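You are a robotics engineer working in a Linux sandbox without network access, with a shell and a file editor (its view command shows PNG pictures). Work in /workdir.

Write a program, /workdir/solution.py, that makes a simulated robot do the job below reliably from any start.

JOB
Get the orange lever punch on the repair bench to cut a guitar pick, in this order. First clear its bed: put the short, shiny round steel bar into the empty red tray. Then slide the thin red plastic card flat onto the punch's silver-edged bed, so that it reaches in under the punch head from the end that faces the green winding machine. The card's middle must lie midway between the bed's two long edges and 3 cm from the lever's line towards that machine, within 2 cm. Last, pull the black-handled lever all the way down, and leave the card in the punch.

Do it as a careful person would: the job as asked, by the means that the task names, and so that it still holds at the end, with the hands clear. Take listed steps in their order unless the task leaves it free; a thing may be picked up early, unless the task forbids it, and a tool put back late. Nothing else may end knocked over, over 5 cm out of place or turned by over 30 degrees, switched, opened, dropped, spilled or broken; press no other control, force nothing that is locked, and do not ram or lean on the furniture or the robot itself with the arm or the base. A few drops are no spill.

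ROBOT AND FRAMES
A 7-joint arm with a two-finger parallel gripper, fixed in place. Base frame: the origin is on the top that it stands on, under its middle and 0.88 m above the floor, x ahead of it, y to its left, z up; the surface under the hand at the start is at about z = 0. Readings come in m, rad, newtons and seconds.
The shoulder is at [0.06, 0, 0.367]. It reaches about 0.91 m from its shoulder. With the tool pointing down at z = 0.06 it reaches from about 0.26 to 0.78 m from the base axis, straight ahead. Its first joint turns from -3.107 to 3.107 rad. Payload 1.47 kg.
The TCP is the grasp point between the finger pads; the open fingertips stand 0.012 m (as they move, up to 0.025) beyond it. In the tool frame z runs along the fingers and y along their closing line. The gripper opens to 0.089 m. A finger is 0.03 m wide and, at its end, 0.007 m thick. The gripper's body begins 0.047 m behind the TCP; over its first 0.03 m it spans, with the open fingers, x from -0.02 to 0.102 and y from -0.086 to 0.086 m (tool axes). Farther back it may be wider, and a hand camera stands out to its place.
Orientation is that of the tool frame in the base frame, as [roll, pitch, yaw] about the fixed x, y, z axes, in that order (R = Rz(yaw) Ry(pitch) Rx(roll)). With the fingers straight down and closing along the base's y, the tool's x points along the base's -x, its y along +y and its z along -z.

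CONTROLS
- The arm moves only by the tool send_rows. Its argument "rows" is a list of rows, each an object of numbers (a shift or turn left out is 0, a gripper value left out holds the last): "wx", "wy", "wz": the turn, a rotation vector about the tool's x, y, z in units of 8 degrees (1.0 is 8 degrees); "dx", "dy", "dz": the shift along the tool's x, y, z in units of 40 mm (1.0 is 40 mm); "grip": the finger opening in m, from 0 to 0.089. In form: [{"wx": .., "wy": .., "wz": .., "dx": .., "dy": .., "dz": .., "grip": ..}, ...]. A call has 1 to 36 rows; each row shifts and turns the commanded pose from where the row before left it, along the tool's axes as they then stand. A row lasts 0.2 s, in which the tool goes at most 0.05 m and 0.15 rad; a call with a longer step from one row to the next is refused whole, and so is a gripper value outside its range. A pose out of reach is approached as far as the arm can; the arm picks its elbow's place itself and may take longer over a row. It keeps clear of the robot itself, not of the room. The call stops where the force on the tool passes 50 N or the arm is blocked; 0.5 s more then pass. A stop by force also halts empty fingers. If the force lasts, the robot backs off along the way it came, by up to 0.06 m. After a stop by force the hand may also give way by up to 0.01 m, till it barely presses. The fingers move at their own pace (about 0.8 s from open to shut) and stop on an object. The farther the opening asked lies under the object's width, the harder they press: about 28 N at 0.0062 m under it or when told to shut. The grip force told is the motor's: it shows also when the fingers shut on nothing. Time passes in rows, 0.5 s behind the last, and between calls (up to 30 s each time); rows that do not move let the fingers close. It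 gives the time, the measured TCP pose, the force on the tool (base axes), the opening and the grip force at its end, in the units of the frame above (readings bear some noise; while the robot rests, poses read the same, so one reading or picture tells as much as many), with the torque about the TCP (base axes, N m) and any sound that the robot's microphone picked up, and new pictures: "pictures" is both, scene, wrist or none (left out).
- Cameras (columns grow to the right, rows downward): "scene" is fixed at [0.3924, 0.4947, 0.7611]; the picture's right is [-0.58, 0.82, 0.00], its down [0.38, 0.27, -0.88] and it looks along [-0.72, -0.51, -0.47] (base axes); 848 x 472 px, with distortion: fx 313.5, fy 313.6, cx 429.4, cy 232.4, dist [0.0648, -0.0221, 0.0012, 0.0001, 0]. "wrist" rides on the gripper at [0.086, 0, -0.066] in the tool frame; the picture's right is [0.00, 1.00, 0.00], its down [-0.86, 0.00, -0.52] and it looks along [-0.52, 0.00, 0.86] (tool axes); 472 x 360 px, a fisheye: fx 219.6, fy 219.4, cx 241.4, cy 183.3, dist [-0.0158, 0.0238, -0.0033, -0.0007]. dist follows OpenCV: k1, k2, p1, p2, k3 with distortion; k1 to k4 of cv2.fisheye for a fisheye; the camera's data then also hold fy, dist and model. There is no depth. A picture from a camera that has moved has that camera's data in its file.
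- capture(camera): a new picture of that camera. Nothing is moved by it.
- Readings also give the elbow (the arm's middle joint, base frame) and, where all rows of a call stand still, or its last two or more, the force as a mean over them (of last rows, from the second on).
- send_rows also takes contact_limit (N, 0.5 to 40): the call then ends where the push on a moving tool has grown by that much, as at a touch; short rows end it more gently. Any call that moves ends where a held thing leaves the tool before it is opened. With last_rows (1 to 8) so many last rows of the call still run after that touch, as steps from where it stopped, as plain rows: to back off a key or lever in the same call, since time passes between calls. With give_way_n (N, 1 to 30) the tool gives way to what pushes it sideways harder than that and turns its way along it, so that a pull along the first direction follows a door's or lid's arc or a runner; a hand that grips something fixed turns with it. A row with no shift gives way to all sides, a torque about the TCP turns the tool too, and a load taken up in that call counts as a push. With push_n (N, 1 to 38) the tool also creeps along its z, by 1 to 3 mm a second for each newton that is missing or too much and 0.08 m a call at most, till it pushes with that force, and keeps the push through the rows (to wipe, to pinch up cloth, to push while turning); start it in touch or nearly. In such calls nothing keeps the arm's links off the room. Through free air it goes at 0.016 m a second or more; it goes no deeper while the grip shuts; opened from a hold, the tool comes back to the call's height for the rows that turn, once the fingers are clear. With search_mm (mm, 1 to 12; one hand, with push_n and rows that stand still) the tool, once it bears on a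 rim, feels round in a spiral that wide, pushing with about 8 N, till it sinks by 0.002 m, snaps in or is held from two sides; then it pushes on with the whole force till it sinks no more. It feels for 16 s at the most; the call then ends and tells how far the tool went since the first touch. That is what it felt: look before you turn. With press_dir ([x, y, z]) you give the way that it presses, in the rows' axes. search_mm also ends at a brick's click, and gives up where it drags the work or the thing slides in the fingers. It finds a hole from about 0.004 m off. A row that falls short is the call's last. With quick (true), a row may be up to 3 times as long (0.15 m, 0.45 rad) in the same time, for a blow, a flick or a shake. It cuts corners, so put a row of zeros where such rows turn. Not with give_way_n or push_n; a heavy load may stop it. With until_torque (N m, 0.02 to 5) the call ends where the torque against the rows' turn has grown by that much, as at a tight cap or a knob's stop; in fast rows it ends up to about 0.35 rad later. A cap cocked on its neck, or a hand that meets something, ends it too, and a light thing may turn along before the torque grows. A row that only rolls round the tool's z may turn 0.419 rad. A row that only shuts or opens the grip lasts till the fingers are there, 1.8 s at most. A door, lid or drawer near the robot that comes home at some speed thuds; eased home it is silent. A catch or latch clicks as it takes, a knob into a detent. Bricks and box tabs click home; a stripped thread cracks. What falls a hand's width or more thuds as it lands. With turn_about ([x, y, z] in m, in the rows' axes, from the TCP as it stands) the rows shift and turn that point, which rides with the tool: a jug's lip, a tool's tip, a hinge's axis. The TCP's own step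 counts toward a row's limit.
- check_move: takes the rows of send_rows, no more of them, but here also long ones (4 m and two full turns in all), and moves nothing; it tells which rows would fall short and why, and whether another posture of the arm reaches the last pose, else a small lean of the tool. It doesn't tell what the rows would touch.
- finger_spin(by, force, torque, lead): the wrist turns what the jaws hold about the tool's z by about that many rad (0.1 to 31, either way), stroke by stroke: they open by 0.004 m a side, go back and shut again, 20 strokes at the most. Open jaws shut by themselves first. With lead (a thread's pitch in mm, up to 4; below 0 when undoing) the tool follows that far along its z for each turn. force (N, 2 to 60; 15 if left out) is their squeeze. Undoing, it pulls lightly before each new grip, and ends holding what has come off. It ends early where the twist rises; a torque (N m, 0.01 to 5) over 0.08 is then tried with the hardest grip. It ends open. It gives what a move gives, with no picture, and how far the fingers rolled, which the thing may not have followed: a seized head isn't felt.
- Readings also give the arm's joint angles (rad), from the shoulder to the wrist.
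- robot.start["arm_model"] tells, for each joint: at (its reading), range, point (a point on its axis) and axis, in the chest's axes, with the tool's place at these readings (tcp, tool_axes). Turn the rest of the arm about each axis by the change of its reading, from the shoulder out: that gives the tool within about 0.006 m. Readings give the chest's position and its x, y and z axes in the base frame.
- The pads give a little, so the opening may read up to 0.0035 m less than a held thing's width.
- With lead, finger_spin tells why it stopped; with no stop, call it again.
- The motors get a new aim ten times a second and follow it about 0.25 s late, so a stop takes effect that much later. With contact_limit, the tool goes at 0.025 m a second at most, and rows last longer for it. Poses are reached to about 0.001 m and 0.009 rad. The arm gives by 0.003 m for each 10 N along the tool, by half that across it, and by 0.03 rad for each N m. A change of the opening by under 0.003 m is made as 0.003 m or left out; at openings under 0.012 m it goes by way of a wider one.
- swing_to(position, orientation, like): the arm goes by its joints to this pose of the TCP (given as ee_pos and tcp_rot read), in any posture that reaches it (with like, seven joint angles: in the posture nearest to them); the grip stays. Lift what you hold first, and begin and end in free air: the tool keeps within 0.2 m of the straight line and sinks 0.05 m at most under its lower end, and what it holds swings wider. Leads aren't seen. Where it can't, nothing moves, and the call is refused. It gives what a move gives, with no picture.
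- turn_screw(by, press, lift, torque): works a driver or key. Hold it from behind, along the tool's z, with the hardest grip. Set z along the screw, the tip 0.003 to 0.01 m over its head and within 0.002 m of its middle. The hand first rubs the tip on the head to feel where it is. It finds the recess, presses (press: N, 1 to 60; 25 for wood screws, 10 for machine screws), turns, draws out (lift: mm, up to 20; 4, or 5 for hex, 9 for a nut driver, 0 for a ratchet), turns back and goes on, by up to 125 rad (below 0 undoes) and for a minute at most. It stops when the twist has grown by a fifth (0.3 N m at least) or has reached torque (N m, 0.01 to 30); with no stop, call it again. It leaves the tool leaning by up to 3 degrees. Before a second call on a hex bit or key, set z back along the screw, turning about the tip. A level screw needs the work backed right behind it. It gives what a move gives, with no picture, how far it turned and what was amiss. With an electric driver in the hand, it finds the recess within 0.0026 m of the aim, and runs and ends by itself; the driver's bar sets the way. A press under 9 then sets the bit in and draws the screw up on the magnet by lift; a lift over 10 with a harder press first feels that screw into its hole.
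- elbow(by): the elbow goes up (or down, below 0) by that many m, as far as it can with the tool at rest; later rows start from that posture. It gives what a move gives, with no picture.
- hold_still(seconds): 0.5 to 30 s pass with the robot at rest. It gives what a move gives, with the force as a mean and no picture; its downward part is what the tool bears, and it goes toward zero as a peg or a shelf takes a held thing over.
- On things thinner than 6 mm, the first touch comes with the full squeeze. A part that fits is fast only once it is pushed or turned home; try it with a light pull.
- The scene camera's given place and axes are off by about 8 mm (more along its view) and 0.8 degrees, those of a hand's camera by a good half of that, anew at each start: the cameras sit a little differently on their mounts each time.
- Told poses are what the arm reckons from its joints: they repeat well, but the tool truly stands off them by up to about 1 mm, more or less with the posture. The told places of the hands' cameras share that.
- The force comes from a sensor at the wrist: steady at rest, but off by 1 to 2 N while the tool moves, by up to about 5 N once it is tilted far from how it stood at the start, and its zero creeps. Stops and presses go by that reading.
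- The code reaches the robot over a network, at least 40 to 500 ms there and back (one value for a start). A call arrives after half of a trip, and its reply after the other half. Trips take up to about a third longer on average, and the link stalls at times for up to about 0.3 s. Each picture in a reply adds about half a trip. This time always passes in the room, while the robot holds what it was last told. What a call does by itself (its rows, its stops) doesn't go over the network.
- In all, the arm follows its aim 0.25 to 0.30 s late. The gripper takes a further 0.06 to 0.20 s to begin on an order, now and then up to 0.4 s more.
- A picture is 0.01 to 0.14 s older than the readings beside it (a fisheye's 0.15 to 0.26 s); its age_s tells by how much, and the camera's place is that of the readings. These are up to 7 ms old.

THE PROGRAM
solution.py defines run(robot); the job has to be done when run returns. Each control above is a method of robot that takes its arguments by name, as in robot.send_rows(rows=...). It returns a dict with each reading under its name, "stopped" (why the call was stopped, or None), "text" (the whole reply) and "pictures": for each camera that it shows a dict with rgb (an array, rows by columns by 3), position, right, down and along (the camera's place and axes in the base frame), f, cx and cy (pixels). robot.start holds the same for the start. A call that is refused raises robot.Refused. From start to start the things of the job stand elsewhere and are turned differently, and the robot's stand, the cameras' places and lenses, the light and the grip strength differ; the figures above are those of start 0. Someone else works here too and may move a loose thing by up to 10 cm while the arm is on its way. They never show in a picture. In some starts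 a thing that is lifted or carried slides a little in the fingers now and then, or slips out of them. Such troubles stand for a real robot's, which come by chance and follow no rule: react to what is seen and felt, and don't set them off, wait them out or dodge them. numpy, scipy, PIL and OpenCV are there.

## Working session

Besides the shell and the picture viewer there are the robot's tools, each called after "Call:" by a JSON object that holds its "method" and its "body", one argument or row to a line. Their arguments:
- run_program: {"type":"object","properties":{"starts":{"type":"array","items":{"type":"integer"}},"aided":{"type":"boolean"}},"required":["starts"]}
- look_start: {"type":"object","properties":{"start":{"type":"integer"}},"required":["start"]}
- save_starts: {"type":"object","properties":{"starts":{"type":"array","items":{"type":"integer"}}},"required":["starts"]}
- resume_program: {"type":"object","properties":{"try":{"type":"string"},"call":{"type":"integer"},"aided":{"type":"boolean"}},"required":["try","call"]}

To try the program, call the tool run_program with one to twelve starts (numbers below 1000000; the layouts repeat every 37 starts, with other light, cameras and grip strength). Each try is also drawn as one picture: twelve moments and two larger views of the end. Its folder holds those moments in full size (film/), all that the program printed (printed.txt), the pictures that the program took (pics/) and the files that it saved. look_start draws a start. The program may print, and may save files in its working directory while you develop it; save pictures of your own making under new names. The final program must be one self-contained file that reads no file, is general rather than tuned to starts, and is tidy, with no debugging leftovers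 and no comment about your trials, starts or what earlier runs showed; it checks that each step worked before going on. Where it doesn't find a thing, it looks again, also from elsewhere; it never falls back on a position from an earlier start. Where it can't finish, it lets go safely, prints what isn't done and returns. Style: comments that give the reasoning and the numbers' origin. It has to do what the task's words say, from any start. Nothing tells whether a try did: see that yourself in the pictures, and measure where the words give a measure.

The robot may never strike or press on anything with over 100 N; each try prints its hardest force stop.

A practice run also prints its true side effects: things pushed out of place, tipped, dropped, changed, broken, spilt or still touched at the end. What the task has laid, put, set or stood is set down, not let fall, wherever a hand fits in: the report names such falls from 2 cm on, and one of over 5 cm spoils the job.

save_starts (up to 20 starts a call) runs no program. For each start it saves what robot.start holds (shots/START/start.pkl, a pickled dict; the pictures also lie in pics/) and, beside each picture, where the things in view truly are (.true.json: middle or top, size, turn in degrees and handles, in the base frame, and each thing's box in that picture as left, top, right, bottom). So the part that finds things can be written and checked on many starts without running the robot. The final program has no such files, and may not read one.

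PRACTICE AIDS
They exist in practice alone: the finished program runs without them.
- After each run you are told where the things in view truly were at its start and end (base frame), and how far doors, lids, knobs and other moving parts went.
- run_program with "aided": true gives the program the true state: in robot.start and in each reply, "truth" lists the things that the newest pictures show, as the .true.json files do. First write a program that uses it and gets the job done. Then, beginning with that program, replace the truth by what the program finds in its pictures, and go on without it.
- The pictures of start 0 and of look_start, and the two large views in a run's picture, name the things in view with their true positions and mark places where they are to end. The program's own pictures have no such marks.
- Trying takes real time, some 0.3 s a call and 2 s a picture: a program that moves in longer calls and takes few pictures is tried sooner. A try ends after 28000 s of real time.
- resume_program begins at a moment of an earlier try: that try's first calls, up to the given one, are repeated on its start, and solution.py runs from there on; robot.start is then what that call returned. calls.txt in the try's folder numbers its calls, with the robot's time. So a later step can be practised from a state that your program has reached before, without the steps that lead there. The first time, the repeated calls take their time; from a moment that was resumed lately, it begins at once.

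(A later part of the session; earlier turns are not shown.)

```bash
cd /workdir && sed -n 901,1373p solution.py
```

```text
            lean = turn(pads, roll) @ turn(closing, pitch)
            axes = tool_axes(lean @ -UP, side * lean @ closing)
            (x_rise, y_rise, z_rise), z = axes[2], axes[:, 2]
            # A leaning pad holds with its lower corner, as deep as the floor lets it.
            corner = np.clip(0.018 * x_rise, -0.009, 0.009)
            depth = (spare - (0.015 - abs(corner)) * abs(x_rise) - (width / 2 + 0.009) * abs(y_rise)) / -z_rise
            middle = bar.to_base([0, 0, BAR[5] / 2])
            spot = middle + offset * bar.axes[:, int(endwise)]
            tcp, middle = spot + corner * axes[:, 0] + (depth - finger_reach(width)) * z, spot - offset * pads
            load = carried(BAR_BALLS, (middle - tcp) @ axes, axes.T @ held)
            hold = Hold((tcp - middle) @ held, held.T @ axes, width, load)
            end = np.sign(local[0] - 0.03 * z @ self.punch.axes[:, 0])   # out from under the lever, the way it leans
            away = on_bed * end * max(0.0, 0.06 - end * local[0]) * self.punch.axes[:, 0]
            poses = [(tcp + move, axes) for move in (-0.06 * z, 0, 0.008 * UP, 0.008 * UP + away, 0.03 * UP + away)]
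            leeway = hand.leeway(poses[:2], hand_balls(opening), FLOORS)
            if leeway > 0.003:
                leeway = min(leeway, hand.leeway(poses[1:2], hand_balls(opening)) + 0.008,
                             hand.leeway(poses[2:], np.vstack([hand_balls(width), load]), FLOORS + ("tray",)))
            if leeway > 0.003 and twist:   # the bar's ends swing wide as it turns
                swing = [(spot, turn(UP, bar.yaw + share * twist)) for share in (0.2, 1)]
                leeway = min(leeway, hand.leeway(swing, BAR_BALLS - [offset, 0, 0, 0], FLOORS) - 0.003)
            if leeway > 0.003:
                kind = endwise, pitch * side   # grips that lean alike are about as easy to set down
                if kind not in rests:
                    rests[kind] = (self.bar_rest(hold) or [10.0])[0]
                cramped = max(0, spare - depth) + max(0, 0.010 - leeway)
                return 80 * cramped + 0.3 * rests[kind], poses, opening, hold, cramped > 0.009 or abs(roll) > 0

        grips = [(False, *grip) for grip in product(np.radians([0, -15, 15, -30, 30, -45, 45]),
                                                    (0, -0.01, 0.01, -0.02, 0.02), (0, -0.12, 0.12))]
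        grips += [(True, 0, offset, 0) for offset in (0, -0.004, 0.004, -0.008, 0.008)]
        # An upright grip square across the middle holds best; after a miss, twisted ones are trusted less.
        options = [(0.3 * endwise + (0.5 + self.misses) * abs(twist) + (80 if endwise else 20) * abs(offset)
                    + 2 * abs(roll) + 0.4 * abs(pitch), endwise, twist, offset, roll, pitch, side)
                   for (endwise, twist, offset, roll), pitch, side
                   in product(grips, np.radians([0, -12, 12, -22, 22, -32, 32, -44, 44, -56, 56]), (-1, 1))]
        return hand.choose(options, plan)

    def free_bar(self):
        """Slide the bar sideways (lengthways the fingers slip on it) to where the hand has more room, if it can be."""
        room, bar = self.room, self.bar
        body = BAR_BALLS + [0, 0, 0.016, -0.001]
        above = np.array([(0, 0, 0.065, 0.03), (0, 0, 0.11, 0.06), (0, 0, 0.19, 0.07)])   # roughly, a hand

        def gap(balls, points):
            gaps = room.gaps(carried(balls, points, bar.axes))
            return np.min([gap for name, gap in gaps.items() if name != "odds and ends"], 0)

        steps = np.arange(-0.05, 0.051, 0.005)
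        goals = grid(bar, steps, steps, 0).reshape(-1, 3)
        along, across, _ = np.abs(bar.to_local(goals)).T
        allowed = (across > np.maximum(0.008, along)) & (gap(body, goals) > -0.001)
        allowed &= gap(body, (goals + bar.origin) / 2) > min(-0.003, gap(body, bar.origin))
        if bar.origin[2] == BLOCK[5]:   # well inside the bed's edges
            allowed &= (np.abs(self.punch.to_local(goals)[:, :2]) < [0.055, 0.01]).all(1)
        worth = np.minimum(gap(above, goals), 0) + np.minimum(gap(body, goals), 0.005) - 0.2 * np.hypot(along, across)
        while allowed.any():   # under the lever the fingers can follow it only some ways
            goal = Place(*goals[allowed][np.argmax(worth[allowed])][:2], bar.yaw, bar.origin[2])
            if self.slide(bar, goal, BAR, 5):
                return True
            allowed &= np.linalg.norm(goals - goal.origin, axis=1) > 0.018
        return False

    def shut_on_bar(self, width):
        """Slowly, for the bar to turn, and at first no farther than gives the full squeeze: empty
        fingers would reach down as they shut."""
        hand, opening = self.hand, self.hand.opening
        gaps = np.linspace(opening, width - 0.0065, int((opening - width) / 0.007) + 2)
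        hand.follow([(*hand.aim, gap) for gap in gaps[:-1]])
        for gap, slack in ((gaps[-1], 0.004), (0, 0.002)):
            hand.grip(gap)
            if not -0.004 < hand.gap - width < slack:   # the pads give by up to 3.5 mm
                self.misses += 1
                hand.grip(opening)
                raise Trouble("the fingers missed the bar")

    def grip_deeper(self, hold):
        """Once the bar is square between the pads they fit inside the silver edge, and can take it
        again from right down on its floor: 9 mm under its middle instead of 5."""
        hand, (tcp, axes) = self.hand, self.hand.aim
        gap, inside = hold.width + 0.005, tcp
        if self.bar.origin[2] == BLOCK[5]:
            tips = self.punch.to_local(tcp + [(x, y, finger_reach(gap)) for x in (-0.015, 0.015)
                                              for y in (-gap / 2 - 0.007, gap / 2 + 0.007)] @ axes.T)[:, :2]
            limit = np.array(RECESS[1::2]) - 0.002
            shift = self.punch.axes[:, :2] @ np.clip(0, -limit - tips.min(0), limit - tips.max(0))
            leeway = hand.leeway([(tcp + shift + rise * UP, axes) for rise in (0.004, -0.004)],
                                 np.vstack([hand_balls(gap), hold.balls]), FLOORS)
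            if leeway < 0.003:   # astride the edge the fingers would clamp it together with the bar
                return hold
            if np.linalg.norm(shift) > 0.001:
                inside = tcp + shift
                hand.follow([(tcp + 0.004 * UP, axes), (inside + 0.004 * UP, axes)], 0.04)
        hand.grip(gap)
        if hand.follow([(inside - 0.007 * UP, axes)], 0.01, contact_limit=2):
            hand.shift(0.0007 * UP)
        self.shut_on_bar(hold.width)
        sunk = (tcp[2] - hand.tcp[2]) * UP
        return hold._replace(tcp=hold.tcp - sunk, balls=hold.balls + [*(sunk @ axes), 0])

    def close_in(self, poses, look):
        """Bring the open fingers round the bar. Returns False if on the way it is seen to have been moved."""
        hand = self.hand

        def moved():   # the fingers may hide it, so not seeing it tells nothing
            seen = look and self.eyes.bar(self.eyes.view(), self.bar.origin, 0.12)
            return seen and not seen.near(self.bar, 0.009, 0.2)

        hand.travel(poses)
        if moved():
            return False
        if hand.follow(poses[1:2], 0.025, contact_limit=4):
            # Off the bed it may lie across the edge of something, which one finger then meets early.
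            if hand.tcp[2] - poses[1][0][2] > (0.003 if self.bar.origin[2] == BLOCK[5] else 0.009):
                self.misses += 1
                raise Trouble("the fingers met something on the way to the bar")
            hand.shift(0.001 * UP)
        if moved():
            hand.follow(poses[:1], 0.06)
            return False
        return True

    def pick_bar(self):
        """Grip and lift the bar, after sliding it out of a place that allows only a poor grip or none."""
        hand, freed, look = self.hand, False, True
        for _ in range(6):
            planned = self.bar
            _, poses, opening, hold, poor = self.bar_grasp() or (None,) * 5
            slid = (not hold or (not freed and (poor or self.misses > 1))) and self.free_bar()
            if not slid:
                hand.grip(opening or fail("the bar is hemmed in"))
                if self.close_in(poses, look):
                    break
            self.bar = self.seek(self.eyes.bar, self.bar.origin, "bar")
            # If it only seemed to have been moved, the same reflection would mislead again.
            freed, look = freed or slid, slid or not self.bar.near(planned, 0.005, 0.1)
        else:
            raise Trouble("the bar cannot be got at")
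        self.shut_on_bar(hold.width)
        self.hold = hold
        if hold.width < BAR[1]:   # from end to end it spans the bed
            self.hold = self.grip_deeper(hold)
        hand.load, (tcp, axes) = self.hold.balls, hand.aim
        if hand.follow([(tcp + 0.008 * UP, axes)] + poses[3:], 0.025, contact_limit=12):
            hand.follow([(tcp, axes)], 0.025, contact_limit=12)
            hand.grip(opening)
            hand.load, self.hold, self.misses = hand.load[:0], None, self.misses + 1
            raise Trouble("the bar caught on something as it was lifted")

    def bar_rest(self, hold):
        """The best way to set the held bar down in the tray, which may lie under the handle:
        its cost, and the poses above and in the tray."""
        hand, tray = self.hand, self.room.tray
        balls = np.vstack([hand_balls(hold.width + 0.010), hold.balls])

        def plan(yaw, roll, x, y, slant):
            bar_axes = turn(UP, tray.yaw + yaw) @ turn([1, 0, 0], roll)
            tcp, axes = tray.to_base([x, y, TRAY_WALL + BAR[5] / 2]) + bar_axes @ hold.tcp, bar_axes @ hold.axes
            # A rolled finger may come to the floor before the bar does, and leave it a few mm to fall.
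            fall = max(0, TRAY_WALL - 0.002 - (carried(balls, tcp, axes) @ [0, 0, 1, -1]).min())
            tcp += fall * UP
            poses = [(tcp + 0.045 * (UP - slant * axes[:, 2] * [1, 1, 0]), axes), (tcp, axes)]
            if fall < 0.014 and (leeway := hand.leeway(poses, balls, ("bench",))) > 0.004:
                return 0.5 * (1 + axes[2, 2]) + 60 * fall + 80 * max(0, 0.014 - leeway), poses

        options = [(0.5 * abs(roll) + 4 * np.hypot(x, y) + 0.1 * slant, yaw, roll, x, y, slant)
                   for yaw, roll, x, y, slant in product(np.radians(np.arange(0, 360, 15)), np.arange(-4, 5) * 0.2,
                                                         (0, -0.018, 0.018), (0, -0.018, 0.018), (0, 1))]
        return hand.choose(options, plan)

    def put_bar(self):
        """Carry the bar over the tray, see that the tray is still there, and let go once the bar touches its floor."""
        hand, eyes, room = self.hand, self.eyes, self.room
        hand.load = self.hold.balls
        for _ in range(4):
            _, poses = self.bar_rest(self.hold) or fail("no room to set the bar into the tray")
            hand.travel(poses)
            if eyes.tray_unmoved(view := eyes.view()):
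                break
            planned = room.tray
            room.tray = eyes.tray(view, planned.origin, 0.12) or self.seek(eyes.tray, planned.origin, "tray")
            if room.tray.near(planned, 0.006, 0.1):
                hand.travel(poses)
                break
        else:
            raise Trouble("the tray does not stay put")
        floor, axes = poses[1]
        hand.follow([(floor - 0.004 * UP, axes)], 0.025, contact_limit=2.5)
        if hand.tcp[2] > floor[2] + 0.022:
            raise Trouble("the bar met something above the tray")
        if hand.tcp[2] > floor[2] + 0.006:   # it has tipped in the fingers: pressing on levels it
            hand.follow([(floor, axes)], 0.015, contact_limit=10)
        self.bar = Place(*room.tray.origin[:2], 0, TRAY_WALL)
        hand.grip(hand.gap + 0.010)
        hand.load, self.hold = hand.load[:0], None
        hand.follow(poses[:1])

    def bar_in_tray(self):
        """Look where the bar is, and whether all of it lies within the tray's outline."""
        room = self.room
        self.bar = self.seek(self.eyes.bar, self.bar.origin, "bar")
        if self.bar.origin[2] == TRAY_WALL and not self.eyes.tray_unmoved(self.eyes.last):
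            room.tray = self.seek(self.eyes.tray, room.tray.origin, "tray")
            self.bar.origin[2] = room.floor(self.bar.origin)
        return inset(room.tray.to_local(self.bar.to_base(corners(BAR))), TRAY).min() > -0.002

    def clear_bed(self):
        if not (self.hand.holding and self.hold):
            if self.bar_in_tray():
                return
            self.pick_bar()
        self.put_bar()
        if not self.bar_in_tray():
            raise Trouble("the bar is not in the tray")

    # ---- the card

    def card_lip(self, back, height, slope, gap=0.022, card=None):
        """A pose at the end of the card that is to overhang, measured from its middle. At the tin the hand
        points away from the wall; at the bench's end it points inwards, the camera away from the arm's stand."""
        card = card or self.card
        inwards, side = (self.punch.axes[:, 1], 1) if card.origin[2] == TIN[5] else (self.punch.axes[:, 0], -1)
        ahead = card.axes[:, 0] * np.sign(card.axes[:, 0] @ inwards)
        return lip_pose(card.origin - back * ahead + height * UP, ahead, slope, gap, side)

    def card_at_an_edge(self):
        """Whether the card lies where, and as, the hand can take it."""
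        if self.card.origin[2] == TIN[5]:
            return abs(self.card.axes[:, 0] @ self.punch.axes[:, 0]) < 0.4
        along, across, _ = self.brink.to_local(self.card.origin) if self.brink else (1, 1, 1)
        return along < 0.015 and abs(across) < max(0.02, 0.02 - along) and self.card.near(self.brink, 0.07, 0.17)

    def find_brink(self):
        """The place for the card just inside the bench's end at which the arm has most room to take it."""
        hand = self.hand

        def plan(y, yaw):
            card = Place(*self.punch.to_base([BENCH[0] + 0.045, y, 0])[:2], self.punch.yaw + yaw)
            poses = [self.card_lip(*numbers, card=card) for numbers in
                     ((-0.016, 0.012, 42), (0.03, 0.059, 42), (0.09, -0.011, 33), (0.053, 0.009, 19))]
            return 30 * max(0, 0.04 - hand.leeway(poses, hand_balls(0.022), ("bench", "turntable"))), poses, card

        options = [(abs(yaw), y, yaw) for y, yaw in product(np.arange(0, 0.31, 0.02), (0, -0.25, 0.25))]
        return (hand.choose(options, plan) or fail("no edge to take the card at"))[2]

    def sweep_card(self):
        """A flat card cannot be pinched off the bench: slide it one stretch towards the bench's end."""
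        card, brink = self.card, self.brink
        goal = brink.origin
        if np.linalg.norm(goal - card.origin) < 0.06 and not card.near(brink, 0.06, 0.17):
            goal = brink.to_base([0.09, -0.05, 0])   # it turns only while it slides, so it needs a run
        # Of the ways with one corner, the one that is shortest and passes least near to anything.
        corners = grid(self.punch, np.arange(-0.34, 0.3, 0.02), np.arange(-0.1, 0.3, 0.02), 0).reshape(-1, 3)
        corners = np.vstack([goal, corners[np.linalg.norm(corners - card.origin, axis=1) > 0.03]])
        ways = np.concatenate([np.linspace(card.origin * [1, 1, 0], corners, 15), np.linspace(corners, goal, 15)])
        gaps = self.room.gaps(np.dstack([ways + 0.005 * UP, np.zeros(ways.shape[:2])])[..., None, :])
        near = sum(np.clip(0.055 - gap, 0, 0.1) for name, gap in gaps.items() if name not in ("bench", "odds and ends"))
        steps = np.linalg.norm(np.diff(ways, axis=0), axis=2)
        way = corners[np.argmin((steps * (1 + (100 * near[1:]) ** 2)).sum(0))] - card.origin
        for most in (0.14, 0.07, 0.035):
            share, turning = min(1, most / np.linalg.norm(way)), wrap(brink.yaw - card.yaw, np.pi)
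            end = Place(*(card.origin + share * way)[:2], card.yaw + np.clip(turning, -6 * most, 6 * most))
            if self.slide(card, end, CARD, 3, above=0.025):   # it may lean on something
                self.card = end
                return
        raise Trouble("the card is hemmed in")

    def face_card(self):
        """Bring the hand over the card's end and measure the card from there. Returns whether it is as expected."""
        hand, planned = self.hand, self.card
        hand.grip(0.022)
        hand.travel([self.card_lip(0.03, 0.059, 42), self.card_lip(0.06, -0.011, 33)])
        seen = self.eyes.card(self.eyes.view(), planned.origin, 0.15)
        self.note_card(seen or self.seek(self.eyes.card, planned.origin, "card"))
        return seen and seen.near(planned, 0.015, 0.2)

    def overhang_card(self):
        """Slide the card out over an edge, its tin's or the bench's, till its middle is 11 mm inside it:
        it still rests safely then, and overhangs by 32 mm."""
        for _ in range(20):
            if not self.card_at_an_edge():
                self.brink = self.brink or self.find_brink()
                self.note_card(self.seek(self.eyes.card, self.card.origin, "card"))
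                if self.card.origin[2] == BLOCK[5]:
                    raise Trouble("the card has fallen onto the bed")
                if not self.card_at_an_edge():
                    self.sweep_card()
            elif self.face_card():
                # The lower finger's outer edge lies 5 mm under its lip; it presses inside the edge.
                card, (tcp, axes, _) = self.card, self.card_lip(-0.016, 0.006, 42)
                ahead = unit(axes[:, 2] * [1, 1, 0])
                if card.origin[2] == TIN[5]:
                    miss = self.room.tin.to_base([0, 0, TIN[5]]) - (TIN[1] - 0.011) * ahead - card.origin
                else:
                    miss = (BENCH[0] + 0.011 - self.punch.to_local(card.origin)[0]) * ahead
                if abs(miss @ ahead) < 0.005:
                    return
                self.eyes.card_touched = True
                self.drag((tcp, axes), (tcp + miss, axes), 3)
                self.card = Place(*(card.origin + miss)[:2], card.yaw, card.origin[2])
        raise Trouble("the card does not slide")

    def pick_card(self):
        """Take the card by its faces."""
        hand, lip = self.hand, self.card_lip
        self.overhang_card()
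        # At the tin, the lower finger's knuckle comes to the bench when its lip is 13.5 mm under the card.
        hand.follow([lip(0.06, 0.029, 33), lip(0.055, -0.005, 33)], 0.08)
        if hand.follow([lip(0.055, -0.0115, 33), lip(0.023, -0.0115, 33)], 0.025, contact_limit=6):
            raise Trouble("the finger met something on its way under the card")
        # The hand rises and levels while it shuts, so that the card is lifted and not pinched down on the edge.
        rise, level = lip(0.021, -0.001, 27)[:2], lip(0.019, 0.009, 19)[:2]
        hand.follow([(*rise, 0), (*level, 0), (*level, 0)], 0.1)
        hand.grip(0)
        if not 0.0005 < hand.gap < 0.004:
            hand.grip(0.022)
            raise Trouble("the fingers missed the card")
        hand.load = np.array([(x, 0, z, 0.012) for x in (-0.018, 0.018) for z in (0.03, 0.055, 0.08)])
        hand.follow([lip(0.02, 0.039, 19, 0), lip(0.02, 0.12 - self.card.origin[2], 42, 0)], 0.06)

    def lay_card(self):
        """Set the card's front edge on the bed, slide it in, and lower its back on the lower finger."""
        hand, length, gap = self.hand, 2 * CARD[1], 0.014

        def lip(x, height, slope, gap):
            return lip_pose(self.punch.to_base([x, 0, height]), -self.punch.axes[:, 0], slope, gap)

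        # The winder's crank lets the hand come no flatter than this.
        hand.travel([lip(0.08, 0.13, 50, 0), lip(0.07, 0.05, 58, gap)])
        hand.follow([lip(0.06, 0.10, 50, 0)], 0.06)
        # The height at which the card's edge meets the bed tells how far it stands out of the fingers.
        hand.follow([lip(0.06, 0.07, 50, 0)], 0.012, contact_limit=1.5)
        height = (hand.tcp + hand.axes[:, 2] * finger_reach(0))[2]
        depth = length - (height - BLOCK[5]) / np.sin(np.radians(50))   # of the card between the pads
        front = CARD_GOAL[0] - length / 2 + 0.005   # it slides on by about this as its back comes down

        def under(tilt, slope, gap):
            """The lower finger under the card's back end; at 49 mm it just clears the silver edge."""
            tilt, down = np.radians([tilt, slope])
            return lip(front + length * np.cos(tilt) - depth * np.cos(down),
                       max(0.049, BLOCK[5] + length * np.sin(tilt) - depth * np.sin(down)), slope, gap)

        hand.follow([under(50, 50, 0)], 0.03)
        hand.grip(gap)
        hand.load = hand.load[:0]
        self.card = self.card_goal
        # Clear of the punch head the fingers open wider, or the card would jam between them as it tilts.
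        hand.follow([under(40, 53, gap), under(30, 56, gap + 0.004), under(16, 58, gap + 0.008),
                     lip(0.085, 0.049, 62, gap + 0.008)], 0.035)
        hand.follow([lip(0.09, 0.11, 65, gap + 0.008)])

    def card_seated(self):
        """Look whether the card lies at its goal, and flat, which is inside the silver edge."""
        near = self.card_goal.origin
        self.note_card(self.eyes.card(self.bed_view(), near, 0.12) or self.seek(self.eyes.card, near, "card"))
        inside = inset(self.punch.to_local(self.card.to_base(corners(CARD))), RECESS).min() > -0.0005
        return inside and -0.007 < (self.punch.to_local(self.card.origin) - CARD_GOAL)[0] < 0.004

    def load_card(self):
        """Bring the card onto the bed unless it is there, then slide it till it is seen to lie right."""
        if self.hand.holding or self.card.origin[2] != BLOCK[5]:
            if not self.hand.holding:
                self.pick_card()
            self.lay_card()
        for _ in range(4):
            if self.card_seated():
                return
            if self.card.origin[2] != BLOCK[5] or not self.slide(self.card, self.card_goal, CARD, 3):
                break
        raise Trouble("the card does not lie in its place")

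    # ---- the lever

    def pull_lever(self):
        """Bear down on the handle with the shut fingertips across it: it takes more than a grip's friction gives."""
        hand, punch = self.hand, self.punch
        y0, z0, y1, z1, radius = LEVER["handle"]
        along, down = unit([0, y1 - y0, z1 - z0]), unit([0, z1 - z0, y0 - y1])
        seat = np.array([0, y0 + y1, z0 + z1]) / 2 + 0.005 * along - (radius + finger_reach(0)) * down

        def pose(angle, side, above=0.0):
            swing = turn([-1, 0, 0], angle)
            return (punch.to_base(PIVOT + swing @ (seat - above * down - PIVOT)),
                    punch.axes @ swing @ tool_axes(down, side * along))

        def plan(side):
            return 0, [pose(0, side, 0.03), pose(STROKE / 2, side), pose(STROKE, side)], side

        def reached():
            (_, y, z), (_, rest_y, rest_z) = punch.to_local(hand.tcp) - PIVOT, seat - PIVOT
            return np.arctan2(rest_z, rest_y) - np.arctan2(z, y)

        _, poses, side = hand.choose([(0, -1), (0, 1)], plan) or fail("no room to work the lever")
        hand.grip(0)
        hand.travel(poses)
        unloaded, angles = hand.force, []
        hand.follow([pose(angle, side) for angle in np.linspace(0, STROKE - 0.05, 8)], 0.04)
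        # The arm gives under the load, so it goes on in steps of 2 mm (7 N against a stop) until the
        # lever has not followed two of them, or the push nears the robot's limit of 50 N.
        for angle in STROKE - 0.05 + 0.008 * np.arange(1, 20):
            hand.follow([pose(angle, side)], 0.02)
            angles.append(reached())
            push = np.linalg.norm(hand.force - unloaded)
            if push > 41 or (len(angles) > 2 and angles[-1] - angles[-3] < 0.005):
                break
        hand.follow([pose(angle, side) for angle in np.linspace(STROKE, 0, 7)] + [pose(0, side, 0.04)], 0.06)
        if angles[-1] < STROKE - 0.05 or push < 8:   # the head meets the card a little short of the lever's own stop
            raise Trouble("the lever did not go all the way down")

    def cut_pick(self):
        """The cut counts only if the card lay in its place, so it is looked at once more afterwards."""
        self.pull_lever()
        if not self.card_seated():
            self.load_card()
            raise Trouble("the card had moved, so the lever has to be pulled again")

    # ---- troubles

    def back_off(self):
        """After a trouble: out of whatever the fingers are in, the way that leaves most room."""
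        hand = self.hand
        if len(hand.load):
            hand.grip(0)
        if not hand.holding:
            if len(hand.load):   # it has fallen, somewhere before the fingers
                fallen = Place(*(hand.tcp + 0.08 * hand.axes[:, 2])[:2], 0)
                self.bar, self.card = (fallen, self.card) if self.hold else (self.bar, fallen)
            hand.load, self.hold = hand.load[:0], None
        if hand.room:
            ways = [0.04 * unit(up * UP - back * hand.axes[:, 2]) for up, back in ((1, 0), (1, 1), (0, 1))]
            hand.shift(max(ways, key=lambda way: hand.leeway([(hand.tcp + way / 2, hand.axes),
                                                              (hand.tcp + way, hand.axes)], hand.balls())), 0.06)

    def give_up(self):
        """Set down what is held, on a free piece of the bench if there is a way to one."""
        hand = self.hand
        if not hand.holding:
            return

        def plan(x, y):
            poses = [(self.punch.to_base([x, y, height]), hand.axes) for height in (0.15, 0.03)]
            if hand.leeway(poses, hand.balls(), ("bench",)) > 0.02:
                return 0, poses

        with suppress(Trouble, self.robot.Refused):
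            spots = product(np.arange(-0.2, 0.21, 0.05), np.arange(0.1, 0.41, 0.05))
            hand.travel((hand.choose([(0, *spot) for spot in spots], plan) or fail("no free place"))[1])
        with suppress(Trouble, self.robot.Refused):
            hand.shift(-hand.tcp[2] * UP, 0.025, contact_limit=3)
            hand.grip(min(hand.gap + 0.02, 0.088))
            self.back_off()


def run(robot):
    job = Job(robot)
    steps = [(job.survey, "finding the punch and the loose things"), (job.clear_bed, "putting the bar into the tray"),
             (job.load_card, "sliding the card into the punch"), (job.cut_pick, "pulling the lever")]
    for number, (step, name) in enumerate(steps):
        for _ in range(6):
            try:
                step()
                break
            except (Trouble, robot.Refused, ValueError) as trouble:   # the last from a fit to a useless picture
                print(f"{name}: {trouble}"[:150])
                with suppress(Trouble, robot.Refused):
                    job.back_off()
        else:
            job.give_up()
            print("Not done:", "; ".join(name for _, name in steps[number:]))
            return
    with suppress(Trouble, robot.Refused):
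        job.overview()   # from there the hand is clear of everything
    print("Done.")
```

```bash
cd /workdir && md5sum solution.py && cp solution.py /tmp/final_a.py && ./py -m pyflakes solution.py 2>&1 | head; grep -c LOG solution.py
```

```text
cc6498b12f938ded6a31c3d1fb67037f  solution.py
python3.13: No module named pyflakes
0
```

Call:
{"method": "run_program", "body": {
  "starts": [1000,1001,1002,1003,1004,1005,1006,1007,1008,1009,1010,1011]
}}

```text
start 1000: the program ran to its end; ended at 369 s after 170 calls; force stops 0; side effects: none; picture: runs/032_start1000/film.png
truly, at the start (base frame, m): steel tone bar middle [0.286, -0.461, 0.052], turned 80.0 degrees; reject tray middle [0.214, -0.199, 0.015], turned -180.0 degrees; celluloid blank middle [0.1, -0.2, 0.022], turned -90.0 degrees; pick punch bed top [0.266, -0.44, 0.04], turned -180.0 degrees; pick punch lever middle [0.24, -0.385, 0.155], turned to -0.0 degrees (shut 0.0, open 27.0); pickup winder crank middle [0.478, -0.43, 0.122], turned to 0.0 degrees (shut 0.0, open 360.0)
truly, at the end (base frame, m): steel tone bar middle [0.214, -0.2, 0.014], turned 91.0 degrees; reject tray middle [0.214, -0.199, 0.015], turned -180.0 degrees; celluloid blank middle [0.264, -0.441, 0.041], turned 0.0 degrees; pick punch bed top [0.266, -0.44, 0.04], turned -180.0 degrees; pick punch lever middle [0.24, -0.385, 0.155], turned to -0.0 degrees (shut 0.0, open 27.0); sponge middle [0.44, -0.22, 0.016]; pickup winder crank middle [0.478, -0.43, 0.122], turned to 0.0 degrees (shut 0.0, open 360.0); guitar polish tin middle [0.1, -0.201, 0.011], turned -90.0 degrees; pickup winder zero button middle [0.55, -0.387, 0.058], slid to -0.0 (shut 0.0, open 0.003); felt dauber middle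 [0.39, 0.045, 0.029], turned -90.0 degrees; pickup bobbin middle [0.618, -0.42, 0.1], turned to -0.0 degrees (shut 0.0, open 360.0); oil dish middle [0.5, 0.045, 0.013], turned -90.0 degrees
truly, parts that move: pick punch lever turns from 0 (shut) to 27 (open) degrees: -0 at the start, -0 to 25.6 on the way, -0 at the end; pickup winder crank turns from 0 (shut) to 360 (open) degrees: 0 at the start, 0 to 0 on the way, 0 at the end; pickup bobbin turns from 0 (shut) to 360 (open) degrees: -0 at the start, -0 to -0 on the way, -0 at the end; pickup winder zero button slides from 0 (shut) to 3 (open) mm: -0 at the start, -0 to -0 on the way, -0 at the end; guitar tuner power switch turns from 0 (shut) to 24 (open) degrees: -0 at the start, -0 to -0 on the way, -0 at the end
putting the bar into the tray: the held thing left the tool; the commanded pose is now the measured one
putting the bar into the tray: stopped in row 8: the held thing left the tool; the commanded pose is now the measured one
putting the bar into the tray: the held thing left the tool; the commanded pose is now the measured one
Done.

start 1001: the program ran to its end; ended at 165 s after 86 calls; force stops 0; side effects: none; picture: runs/032_start1001/film.png
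truly, at the start (base frame, m): steel tone bar middle [0.228, -0.435, 0.052], turned 86.0 degrees; reject tray middle [0.263, -0.254, 0.015], turned -7.0 degrees; celluloid blank middle [0.05, -0.2, 0.022], turned -90.0 degrees; pick punch bed top [0.216, -0.44, 0.04], turned 180.0 degrees; pick punch lever middle [0.19, -0.385, 0.155], turned to -0.0 degrees (shut 0.0, open 27.0); vinyl record middle [-0.29, -0.44, 0.394], turned -90.0 degrees; empty record sleeve middle [-0.29, -0.44, 0.392], turned -90.0 degrees
truly, at the end (base frame, m): steel tone bar middle [0.263, -0.254, 0.014], turned 142.0 degrees; reject tray middle [0.263, -0.254, 0.015], turned -7.0 degrees; celluloid blank middle [0.211, -0.439, 0.041], turned 0.0 degrees; pick punch bed top [0.216, -0.44, 0.04], turned 180.0 degrees; pick punch lever middle [0.19, -0.385, 0.155], turned to -0.0 degrees (shut 0.0, open 27.0); sponge middle [0.39, -0.22, 0.016]; guitar polish tin middle [0.05, -0.201, 0.011], turned -90.0 degrees; pickup winder zero button middle [0.5, -0.387, 0.058], slid to -0.0 (shut 0.0, open 0.003); felt dauber middle [0.34, 0.045, 0.029], turned -90.0 degrees; pickup bobbin middle [0.568, -0.42, 0.1], turned to -0.0 degrees (shut 0.0, open 360.0); oil dish middle [0.45, 0.045, 0.013], turned -90.0 degrees
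truly, parts that move: pick punch lever turns from 0 (shut) to 27 (open) degrees: -0 at the start, -0 to 25.6 on the way, -0 at the end; pickup winder crank turns from 0 (shut) to 360 (open) degrees: 0 at the start, 0 to 0 on the way, 0 at the end; pickup winder zero button slides from 0 (shut) to 3 (open) mm: -0 at the start, -0 to -0 on the way, -0 at the end; pickup bobbin turns from 0 (shut) to 360 (open) degrees: -0 at the start, -0 to -0 on the way, -0 at the end; turntable start button slides from 0 (shut) to 3 (open) mm: -0 at the start, -0 to -0 on the way, -0 at the end
Done.

start 1002: the program ran to its end; ended at 176 s after 99 calls; force stops 0; side effects: none; picture: runs/032_start1002/film.png
truly, at the start (base frame, m): steel tone bar middle [0.513, -0.125, 0.052], turned -5.0 degrees; reject tray middle [0.339, 0.11, 0.015], turned -19.0 degrees; celluloid blank middle [0.212, -0.071, 0.022], turned -45.0 degrees; pick punch bed top [0.499, -0.123, 0.04], turned -135.0 degrees; pick punch lever middle [0.442, -0.103, 0.155], turned to -0.0 degrees (shut 0.0, open 27.0)
truly, at the end (base frame, m): steel tone bar middle [0.333, 0.117, 0.014], turned -18.0 degrees; reject tray middle [0.339, 0.11, 0.015], turned -19.0 degrees; celluloid blank middle [0.497, -0.125, 0.041], turned 45.0 degrees; pick punch bed top [0.499, -0.123, 0.04], turned -135.0 degrees; pick punch lever middle [0.442, -0.103, 0.155], turned to -0.0 degrees (shut 0.0, open 27.0); sponge middle [0.467, 0.156, 0.016]; pickup winder crank middle [0.642, 0.034, 0.122], turned to 0.0 degrees (shut 0.0, open 360.0); guitar polish tin middle [0.213, -0.071, 0.011], turned -45.0 degrees; pickup winder zero button middle [0.662, 0.116, 0.058], slid to -0.0 (shut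 0.0, open 0.003); felt dauber middle [0.244, 0.308, 0.029], turned -45.0 degrees; pickup bobbin middle [0.734, 0.14, 0.1], turned to -0.0 degrees (shut 0.0, open 360.0); oil dish middle [0.322, 0.386, 0.013], turned -45.0 degrees
truly, parts that move: pick punch lever turns from 0 (shut) to 27 (open) degrees: -0 at the start, -0 to 25.6 on the way, -0 at the end; pickup winder crank turns from 0 (shut) to 360 (open) degrees: 0 at the start, 0 to 0 on the way, 0 at the end; pickup winder zero button slides from 0 (shut) to 3 (open) mm: -0 at the start, -0 to -0 on the way, -0 at the end; pickup bobbin turns from 0 (shut) to 360 (open) degrees: -0 at the start, -0 to -0 on the way, -0 at the end; turntable start button slides from 0 (shut) to 3 (open) mm: -0 at the start, -0 to -0 on the way, -0 at the end
Done.

start 1003: the program ran to its end; ended at 183 s after 94 calls; force stops 0; side effects: none; picture: runs/032_start1003/film.png
truly, at the start (base frame, m): steel tone bar middle [0.273, -0.436, 0.05], turned -14.0 degrees; reject tray middle [0.424, -0.078, 0.015], turned 82.0 degrees; celluloid blank middle [0.1, -0.2, 0.022], turned -90.0 degrees; pick punch bed top [0.266, -0.44, 0.04], turned -180.0 degrees; pick punch lever middle [0.24, -0.385, 0.155], turned to -0.0 degrees (shut 0.0, open 27.0); pickup winder crank middle [0.478, -0.43, 0.122], turned to 0.0 degrees (shut 0.0, open 360.0)
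truly, at the end (base frame, m): steel tone bar middle [0.423, -0.079, 0.014], turned 82.0 degrees; reject tray middle [0.424, -0.078, 0.015], turned 82.0 degrees; celluloid blank middle [0.265, -0.442, 0.041], turned 0.0 degrees; pick punch bed top [0.266, -0.44, 0.04], turned -180.0 degrees; pick punch lever middle [0.24, -0.385, 0.155], turned to -0.0 degrees (shut 0.0, open 27.0); sponge middle [0.44, -0.22, 0.016]; pickup winder crank middle [0.478, -0.43, 0.122], turned to 0.0 degrees (shut 0.0, open 360.0); guitar polish tin middle [0.1, -0.201, 0.011], turned -90.0 degrees; pickup winder zero button middle [0.55, -0.387, 0.058], slid to -0.0 (shut 0.0, open 0.003); felt dauber middle [0.39, 0.045, 0.029], turned -90.0 degrees; pickup bobbin middle [0.618, -0.42, 0.1], turned to -0.0 degrees (shut 0.0, open 360.0); oil dish middle [0.5, 0.045, 0.013], turned -90.0 degrees
truly, parts that move: pick punch lever turns from 0 (shut) to 27 (open) degrees: -0 at the start, -0 to 25.6 on the way, -0 at the end; pickup winder crank turns from 0 (shut) to 360 (open) degrees: 0 at the start, 0 to 0 on the way, 0 at the end; pickup winder zero button slides from 0 (shut) to 3 (open) mm: -0 at the start, -0 to -0 on the way, -0 at the end; pickup bobbin turns from 0 (shut) to 360 (open) degrees: -0 at the start, -0 to -0 on the way, -0 at the end; guitar tuner power switch turns from 0 (shut) to 24 (open) degrees: -0 at the start, -0 to -0 on the way, -0 at the end
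Done.

start 1004: the program ran to its end; ended at 151 s after 90 calls; force stops 0; side effects: none; picture: runs/032_start1004/film.png
truly, at the start (base frame, m): steel tone bar middle [0.173, -0.446, 0.05], turned -14.0 degrees; reject tray middle [0.197, -0.158, 0.015], turned 164.0 degrees; celluloid blank middle [0.0, -0.2, 0.022], turned -90.0 degrees; pick punch bed top [0.166, -0.44, 0.04], turned -180.0 degrees; pick punch lever middle [0.14, -0.385, 0.155], turned to -0.0 degrees (shut 0.0, open 27.0); vinyl record middle [-0.34, -0.44, 0.394], turned -90.0 degrees; empty record sleeve middle [-0.34, -0.44, 0.392], turned -90.0 degrees
truly, at the end (base frame, m): steel tone bar middle [0.202, -0.16, 0.014], turned -2.0 degrees; reject tray middle [0.198, -0.162, 0.015], turned 162.0 degrees; celluloid blank middle [0.164, -0.443, 0.041], turned 0.0 degrees; pick punch bed top [0.166, -0.44, 0.04], turned -180.0 degrees; pick punch lever middle [0.14, -0.385, 0.155], turned to -0.0 degrees (shut 0.0, open 27.0); sponge middle [0.34, -0.22, 0.016]; pickup winder crank middle [0.378, -0.43, 0.122], turned to 0.0 degrees (shut 0.0, open 360.0); guitar polish tin middle [0.0, -0.202, 0.011], turned -90.0 degrees; pickup winder zero button middle [0.45, -0.387, 0.058], slid to -0.0 (shut 0.0, open 0.003); felt dauber middle [0.29, 0.045, 0.029], turned -90.0 degrees; pickup bobbin middle [0.518, -0.42, 0.1], turned to -0.0 degrees (shut 0.0, open 360.0); oil dish middle [0.4, 0.045, 0.013], turned -90.0 degrees
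truly, parts that move: pick punch lever turns from 0 (shut) to 27 (open) degrees: -0 at the start, -0 to 25.6 on the way, -0 at the end; pickup winder crank turns from 0 (shut) to 360 (open) degrees: 0 at the start, 0 to 0 on the way, 0 at the end; pickup bobbin turns from 0 (shut) to 360 (open) degrees: -0 at the start, -0 to -0 on the way, -0 at the end; pickup winder zero button slides from 0 (shut) to 3 (open) mm: -0 at the start, -0 to -0 on the way, -0 at the end; guitar tuner power switch turns from 0 (shut) to 24 (open) degrees: -0 at the start, -0 to -0 on the way, -0 at the end; turntable start button slides from 0 (shut) to 3 (open) mm: -0 at the start, -0 to -0 on the way, -0 at the end
Done.

start 1005: the program ran to its end; ended at 191 s after 101 calls; force stops 0; side effects: none; picture: runs/032_start1005/film.png
truly, at the start (base frame, m): steel tone bar middle [0.228, -0.458, 0.052], turned 120.0 degrees; reject tray middle [0.255, -0.216, 0.015], turned 84.0 degrees; celluloid blank middle [0.05, -0.2, 0.022], turned -90.0 degrees; pick punch bed top [0.216, -0.44, 0.04], turned -180.0 degrees; pick punch lever middle [0.19, -0.385, 0.155], turned to -0.0 degrees (shut 0.0, open 27.0); pickup winder crank middle [0.428, -0.43, 0.122], turned to 0.0 degrees (shut 0.0, open 360.0)
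truly, at the end (base frame, m): steel tone bar middle [0.253, -0.215, 0.014], turned 160.0 degrees; reject tray middle [0.255, -0.216, 0.015], turned 84.0 degrees; celluloid blank middle [0.214, -0.439, 0.041], turned 0.0 degrees; pick punch bed top [0.216, -0.44, 0.04], turned -180.0 degrees; pick punch lever middle [0.19, -0.385, 0.155], turned to -0.0 degrees (shut 0.0, open 27.0); sponge middle [0.39, -0.22, 0.016]; pickup winder crank middle [0.428, -0.43, 0.122], turned to 0.0 degrees (shut 0.0, open 360.0); guitar polish tin middle [0.05, -0.201, 0.011], turned -90.0 degrees; pickup winder zero button middle [0.5, -0.387, 0.058], slid to -0.0 (shut 0.0, open 0.003); felt dauber middle [0.34, 0.045, 0.029], turned -90.0 degrees; pickup bobbin middle [0.568, -0.42, 0.1], turned to -0.0 degrees (shut 0.0, open 360.0); oil dish middle [0.45, 0.045, 0.013], turned -90.0 degrees
truly, parts that move: pick punch lever turns from 0 (shut) to 27 (open) degrees: -0 at the start, -0 to 25.6 on the way, -0 at the end; pickup winder crank turns from 0 (shut) to 360 (open) degrees: 0 at the start, 0 to 0 on the way, 0 at the end; pickup winder zero button slides from 0 (shut) to 3 (open) mm: -0 at the start, -0 to -0 on the way, -0 at the end; pickup bobbin turns from 0 (shut) to 360 (open) degrees: -0 at the start, -0 to -0 on the way, -0 at the end; guitar tuner power switch turns from 0 (shut) to 24 (open) degrees: -0 at the start, -0 to -0 on the way, -0 at the end
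Done.

start 1006: the program ran to its end; ended at 183 s after 87 calls; force stops 0; side effects: none; picture: runs/032_start1006/film.png
truly, at the start (base frame, m): steel tone bar middle [0.298, -0.439, 0.053], turned -93.0 degrees; reject tray middle [0.274, -0.157, 0.015], turned -9.0 degrees; celluloid blank middle [0.1, -0.2, 0.022], turned -90.0 degrees; pick punch bed top [0.266, -0.44, 0.04], turned 180.0 degrees; pick punch lever middle [0.24, -0.385, 0.155], turned to -0.0 degrees (shut 0.0, open 27.0)
truly, at the end (base frame, m): steel tone bar middle [0.273, -0.155, 0.014], turned 155.0 degrees; reject tray middle [0.274, -0.157, 0.015], turned -9.0 degrees; celluloid blank middle [0.259, -0.438, 0.041], turned -1.0 degrees; pick punch bed top [0.266, -0.44, 0.04], turned 180.0 degrees; pick punch lever middle [0.24, -0.385, 0.155], turned to -0.0 degrees (shut 0.0, open 27.0); sponge middle [0.44, -0.22, 0.016]; pickup winder crank middle [0.478, -0.43, 0.122], turned to 0.0 degrees (shut 0.0, open 360.0); guitar polish tin middle [0.1, -0.201, 0.011], turned -90.0 degrees; pickup winder zero button middle [0.55, -0.387, 0.058], slid to -0.0 (shut 0.0, open 0.003); felt dauber middle [0.39, 0.045, 0.029], turned -90.0 degrees; pickup bobbin middle [0.618, -0.42, 0.1], turned to -0.0 degrees (shut 0.0, open 360.0); oil dish middle [0.5, 0.045, 0.013], turned -90.0 degrees
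truly, parts that move: pick punch lever turns from 0 (shut) to 27 (open) degrees: -0 at the start, -0 to 25.6 on the way, -0 at the end; pickup winder crank turns from 0 (shut) to 360 (open) degrees: 0 at the start, 0 to 0 on the way, 0 at the end; pickup bobbin turns from 0 (shut) to 360 (open) degrees: -0 at the start, -0 to -0 on the way, -0 at the end; pickup winder zero button slides from 0 (shut) to 3 (open) mm: -0 at the start, -0 to -0 on the way, -0 at the end; guitar tuner power switch turns from 0 (shut) to 24 (open) degrees: -0 at the start, -0 to -0 on the way, -0 at the end; turntable start button slides from 0 (shut) to 3 (open) mm: -0 at the start, -0 to -0 on the way, -0 at the end
Done.

start 1007: the program ran to its end; ended at 179 s after 87 calls; force stops 0; side effects: none; picture: runs/032_start1007/film.png
truly, at the start (base frame, m): steel tone bar middle [0.285, -0.44, 0.053], turned -90.0 degrees; reject tray middle [0.252, -0.258, 0.015], turned 87.0 degrees; celluloid blank middle [0.1, -0.2, 0.022], turned -90.0 degrees; pick punch bed top [0.266, -0.44, 0.04], turned 180.0 degrees; pick punch lever middle [0.24, -0.385, 0.155], turned to -0.0 degrees (shut 0.0, open 27.0)
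truly, at the end (base frame, m): steel tone bar middle [0.254, -0.262, 0.014], turned -93.0 degrees; reject tray middle [0.252, -0.258, 0.015], turned 87.0 degrees; celluloid blank middle [0.258, -0.439, 0.041], turned 0.0 degrees; pick punch bed top [0.266, -0.44, 0.04], turned 180.0 degrees; pick punch lever middle [0.24, -0.385, 0.155], turned to -0.0 degrees (shut 0.0, open 27.0); sponge middle [0.44, -0.22, 0.016]; pickup winder crank middle [0.478, -0.43, 0.122], turned to 0.0 degrees (shut 0.0, open 360.0); guitar polish tin middle [0.1, -0.201, 0.011], turned -90.0 degrees; pickup winder zero button middle [0.55, -0.387, 0.058], slid to -0.0 (shut 0.0, open 0.003); felt dauber middle [0.39, 0.045, 0.029], turned -90.0 degrees; pickup bobbin middle [0.618, -0.42, 0.1], turned to -0.0 degrees (shut 0.0, open 360.0); oil dish middle [0.5, 0.045, 0.013], turned -90.0 degrees
truly, parts that move: pick punch lever turns from 0 (shut) to 27 (open) degrees: -0 at the start, -0 to 25.6 on the way, -0 at the end; pickup winder crank turns from 0 (shut) to 360 (open) degrees: 0 at the start, 0 to 0 on the way, 0 at the end; pickup winder zero button slides from 0 (shut) to 3 (open) mm: -0 at the start, -0 to -0 on the way, -0 at the end; pickup bobbin turns from 0 (shut) to 360 (open) degrees: -0 at the start, -0 to -0 on the way, -0 at the end
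Done.

start 1008: the program ran to its end; ended at 385 s after 160 calls; force stops 0; side effects: none; picture: runs/032_start1008/film.png
truly, at the start (base frame, m): steel tone bar middle [0.276, -0.455, 0.052], turned 65.0 degrees; reject tray middle [0.437, -0.07, 0.015], turned 178.0 degrees; celluloid blank middle [0.1, -0.2, 0.022], turned -90.0 degrees; pick punch bed top [0.266, -0.44, 0.04], turned 180.0 degrees; pick punch lever middle [0.24, -0.385, 0.155], turned to -0.0 degrees (shut 0.0, open 27.0)
truly, at the end (base frame, m): steel tone bar middle [0.427, -0.069, 0.014], turned -3.0 degrees; reject tray middle [0.437, -0.07, 0.015], turned 178.0 degrees; celluloid blank middle [0.26, -0.442, 0.041], turned 180.0 degrees; pick punch bed top [0.266, -0.44, 0.04], turned 180.0 degrees; pick punch lever middle [0.24, -0.385, 0.155], turned to -0.0 degrees (shut 0.0, open 27.0); sponge middle [0.44, -0.22, 0.016]; pickup winder crank middle [0.478, -0.43, 0.122], turned to 0.0 degrees (shut 0.0, open 360.0); guitar polish tin middle [0.1, -0.201, 0.011], turned -90.0 degrees; pickup winder zero button middle [0.55, -0.387, 0.058], slid to -0.0 (shut 0.0, open 0.003); felt dauber middle [0.39, 0.045, 0.029], turned -90.0 degrees; pickup bobbin middle [0.618, -0.42, 0.1], turned to -0.0 degrees (shut 0.0, open 360.0); oil dish middle [0.5, 0.045, 0.013], turned -90.0 degrees
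truly, parts that move: pick punch lever turns from 0 (shut) to 27 (open) degrees: -0 at the start, -0 to 25.6 on the way, -0 at the end; pickup winder crank turns from 0 (shut) to 360 (open) degrees: 0 at the start, 0 to 0 on the way, 0 at the end; pickup bobbin turns from 0 (shut) to 360 (open) degrees: -0 at the start, -0 to -0 on the way, -0 at the end; pickup winder zero button slides from 0 (shut) to 3 (open) mm: -0 at the start, -0 to -0 on the way, -0 at the end; guitar tuner power switch turns from 0 (shut) to 24 (open) degrees: -0 at the start, -0 to -0 on the way, -0 at the end; turntable start button slides from 0 (shut) to 3 (open) mm: -0 at the start, -0 to -0 on the way, -0 at the end; turntable platter turns from 0 (shut) to 360 (open) degrees: 0 at the start, 0 to 0 on the way, 0 at the end
sliding the card into the punch: the held thing left the tool; the commanded pose is now the measured one
Done.

start 1009: the program ran to its end; ended at 172 s after 80 calls; force stops 0; side effects: none; picture: runs/032_start1009/film.png
truly, at the start (base frame, m): steel tone bar middle [0.285, -0.44, 0.053], turned -90.0 degrees; reject tray middle [0.299, -0.252, 0.015], turned 100.0 degrees; celluloid blank middle [0.1, -0.2, 0.022], turned -90.0 degrees; pick punch bed top [0.266, -0.44, 0.04], turned 180.0 degrees; pick punch lever middle [0.24, -0.385, 0.155], turned to -0.0 degrees (shut 0.0, open 27.0)
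truly, at the end (base frame, m): steel tone bar middle [0.302, -0.253, 0.014], turned -79.0 degrees; reject tray middle [0.299, -0.252, 0.015], turned 100.0 degrees; celluloid blank middle [0.265, -0.44, 0.041], turned 0.0 degrees; pick punch bed top [0.266, -0.44, 0.04], turned 180.0 degrees; pick punch lever middle [0.24, -0.385, 0.155], turned to -0.0 degrees (shut 0.0, open 27.0); sponge middle [0.44, -0.22, 0.016]; pickup winder crank middle [0.478, -0.43, 0.122], turned to 0.0 degrees (shut 0.0, open 360.0); guitar polish tin middle [0.1, -0.201, 0.011], turned -90.0 degrees; pickup winder zero button middle [0.55, -0.387, 0.058], slid to -0.0 (shut 0.0, open 0.003); felt dauber middle [0.39, 0.045, 0.029], turned -90.0 degrees; pickup bobbin middle [0.618, -0.42, 0.1], turned to -0.0 degrees (shut 0.0, open 360.0); oil dish middle [0.5, 0.045, 0.013], turned -90.0 degrees
truly, parts that move: pick punch lever turns from 0 (shut) to 27 (open) degrees: -0 at the start, -0 to 25.6 on the way, -0 at the end; pickup winder crank turns from 0 (shut) to 360 (open) degrees: 0 at the start, 0 to 0 on the way, 0 at the end; pickup winder zero button slides from 0 (shut) to 3 (open) mm: -0 at the start, -0 to -0 on the way, -0 at the end; pickup bobbin turns from 0 (shut) to 360 (open) degrees: -0 at the start, -0 to -0 on the way, -0 at the end; guitar tuner power switch turns from 0 (shut) to 24 (open) degrees: -0 at the start, -0 to -0 on the way, -0 at the end
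Done.

start 1010: the program ran to its end; ended at 208 s after 107 calls; force stops 0; side effects: none; picture: runs/032_start1010/film.png
truly, at the start (base frame, m): steel tone bar middle [0.428, 0.274, 0.052], turned -126.0 degrees; reject tray middle [0.278, 0.256, 0.015], turned 95.0 degrees; celluloid blank middle [0.2, 0.1, 0.022], turned 0.0 degrees; pick punch bed top [0.44, 0.266, 0.04], turned -90.0 degrees; pick punch lever middle [0.385, 0.24, 0.155], turned to -0.0 degrees (shut 0.0, open 27.0)
truly, at the end (base frame, m): steel tone bar middle [0.289, 0.256, 0.014], turned -7.0 degrees; reject tray middle [0.28, 0.259, 0.015], turned 95.0 degrees; celluloid blank middle [0.44, 0.26, 0.041], turned 90.0 degrees; pick punch bed top [0.44, 0.266, 0.04], turned -90.0 degrees; pick punch lever middle [0.385, 0.24, 0.155], turned to -0.0 degrees (shut 0.0, open 27.0); sponge middle [0.22, 0.44, 0.016]; guitar polish tin middle [0.201, 0.1, 0.011], turned 0.0 degrees; pickup winder zero button middle [0.387, 0.55, 0.058], slid to -0.0 (shut 0.0, open 0.003); felt dauber middle [-0.045, 0.39, 0.029], turned 0.0 degrees; pickup bobbin middle [0.42, 0.618, 0.1], turned to -0.0 degrees (shut 0.0, open 360.0); oil dish middle [-0.045, 0.5, 0.013], turned 0.0 degrees
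truly, parts that move: pick punch lever turns from 0 (shut) to 27 (open) degrees: -0 at the start, -0 to 25.6 on the way, -0 at the end; pickup winder crank turns from 0 (shut) to 360 (open) degrees: 0 at the start, 0 to 0 on the way, 0 at the end; pickup bobbin turns from 0 (shut) to 360 (open) degrees: -0 at the start, -0 to -0 on the way, -0 at the end; pickup winder zero button slides from 0 (shut) to 3 (open) mm: -0 at the start, -0 to -0 on the way, -0 at the end; turntable start button slides from 0 (shut) to 3 (open) mm: -0 at the start, -0 to -0 on the way, -0 at the end
putting the bar into the tray: the bar met something above the tray
putting the bar into the tray: the bar met something above the tray
putting the bar into the tray: the bar met something above the tray
Done.

start 1011: the program ran to its end; ended at 160 s after 79 calls; force stops 0; side effects: none; picture: runs/032_start1011/film.png
truly, at the start (base frame, m): steel tone bar middle [0.185, -0.44, 0.053], turned -90.0 degrees; reject tray middle [0.295, -0.095, 0.015], turned -177.0 degrees; celluloid blank middle [0.0, -0.2, 0.022], turned -90.0 degrees; pick punch bed top [0.166, -0.44, 0.04], turned 180.0 degrees; pick punch lever middle [0.14, -0.385, 0.155], turned to -0.0 degrees (shut 0.0, open 27.0)
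truly, at the end (base frame, m): steel tone bar middle [0.297, -0.094, 0.014], turned -164.0 degrees; reject tray middle [0.295, -0.095, 0.015], turned -177.0 degrees; celluloid blank middle [0.164, -0.442, 0.041], turned 0.0 degrees; pick punch bed top [0.166, -0.44, 0.04], turned 180.0 degrees; pick punch lever middle [0.14, -0.385, 0.155], turned to -0.0 degrees (shut 0.0, open 27.0); sponge middle [0.34, -0.22, 0.016]; pickup winder crank middle [0.378, -0.43, 0.122], turned to 0.0 degrees (shut 0.0, open 360.0); guitar polish tin middle [0.0, -0.201, 0.011], turned -90.0 degrees; pickup winder zero button middle [0.45, -0.387, 0.058], slid to -0.0 (shut 0.0, open 0.003); felt dauber middle [0.29, 0.045, 0.029], turned -90.0 degrees; pickup bobbin middle [0.518, -0.42, 0.1], turned to -0.0 degrees (shut 0.0, open 360.0); oil dish middle [0.4, 0.045, 0.013], turned -90.0 degrees
truly, parts that move: pick punch lever turns from 0 (shut) to 27 (open) degrees: -0 at the start, -0 to 25.6 on the way, -0 at the end; pickup winder crank turns from 0 (shut) to 360 (open) degrees: 0 at the start, 0 to 0 on the way, 0 at the end; pickup bobbin turns from 0 (shut) to 360 (open) degrees: -0 at the start, -0 to -0 on the way, -0 at the end; pickup winder zero button slides from 0 (shut) to 3 (open) mm: -0 at the start, -0 to -0 on the way, -0 at the end; guitar tuner power switch turns from 0 (shut) to 24 (open) degrees: -0 at the start, -0 to -0 on the way, -0 at the end; turntable start button slides from 0 (shut) to 3 (open) mm: -0 at the start, -0 to -0 on the way, -0 at the end
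Done.
```

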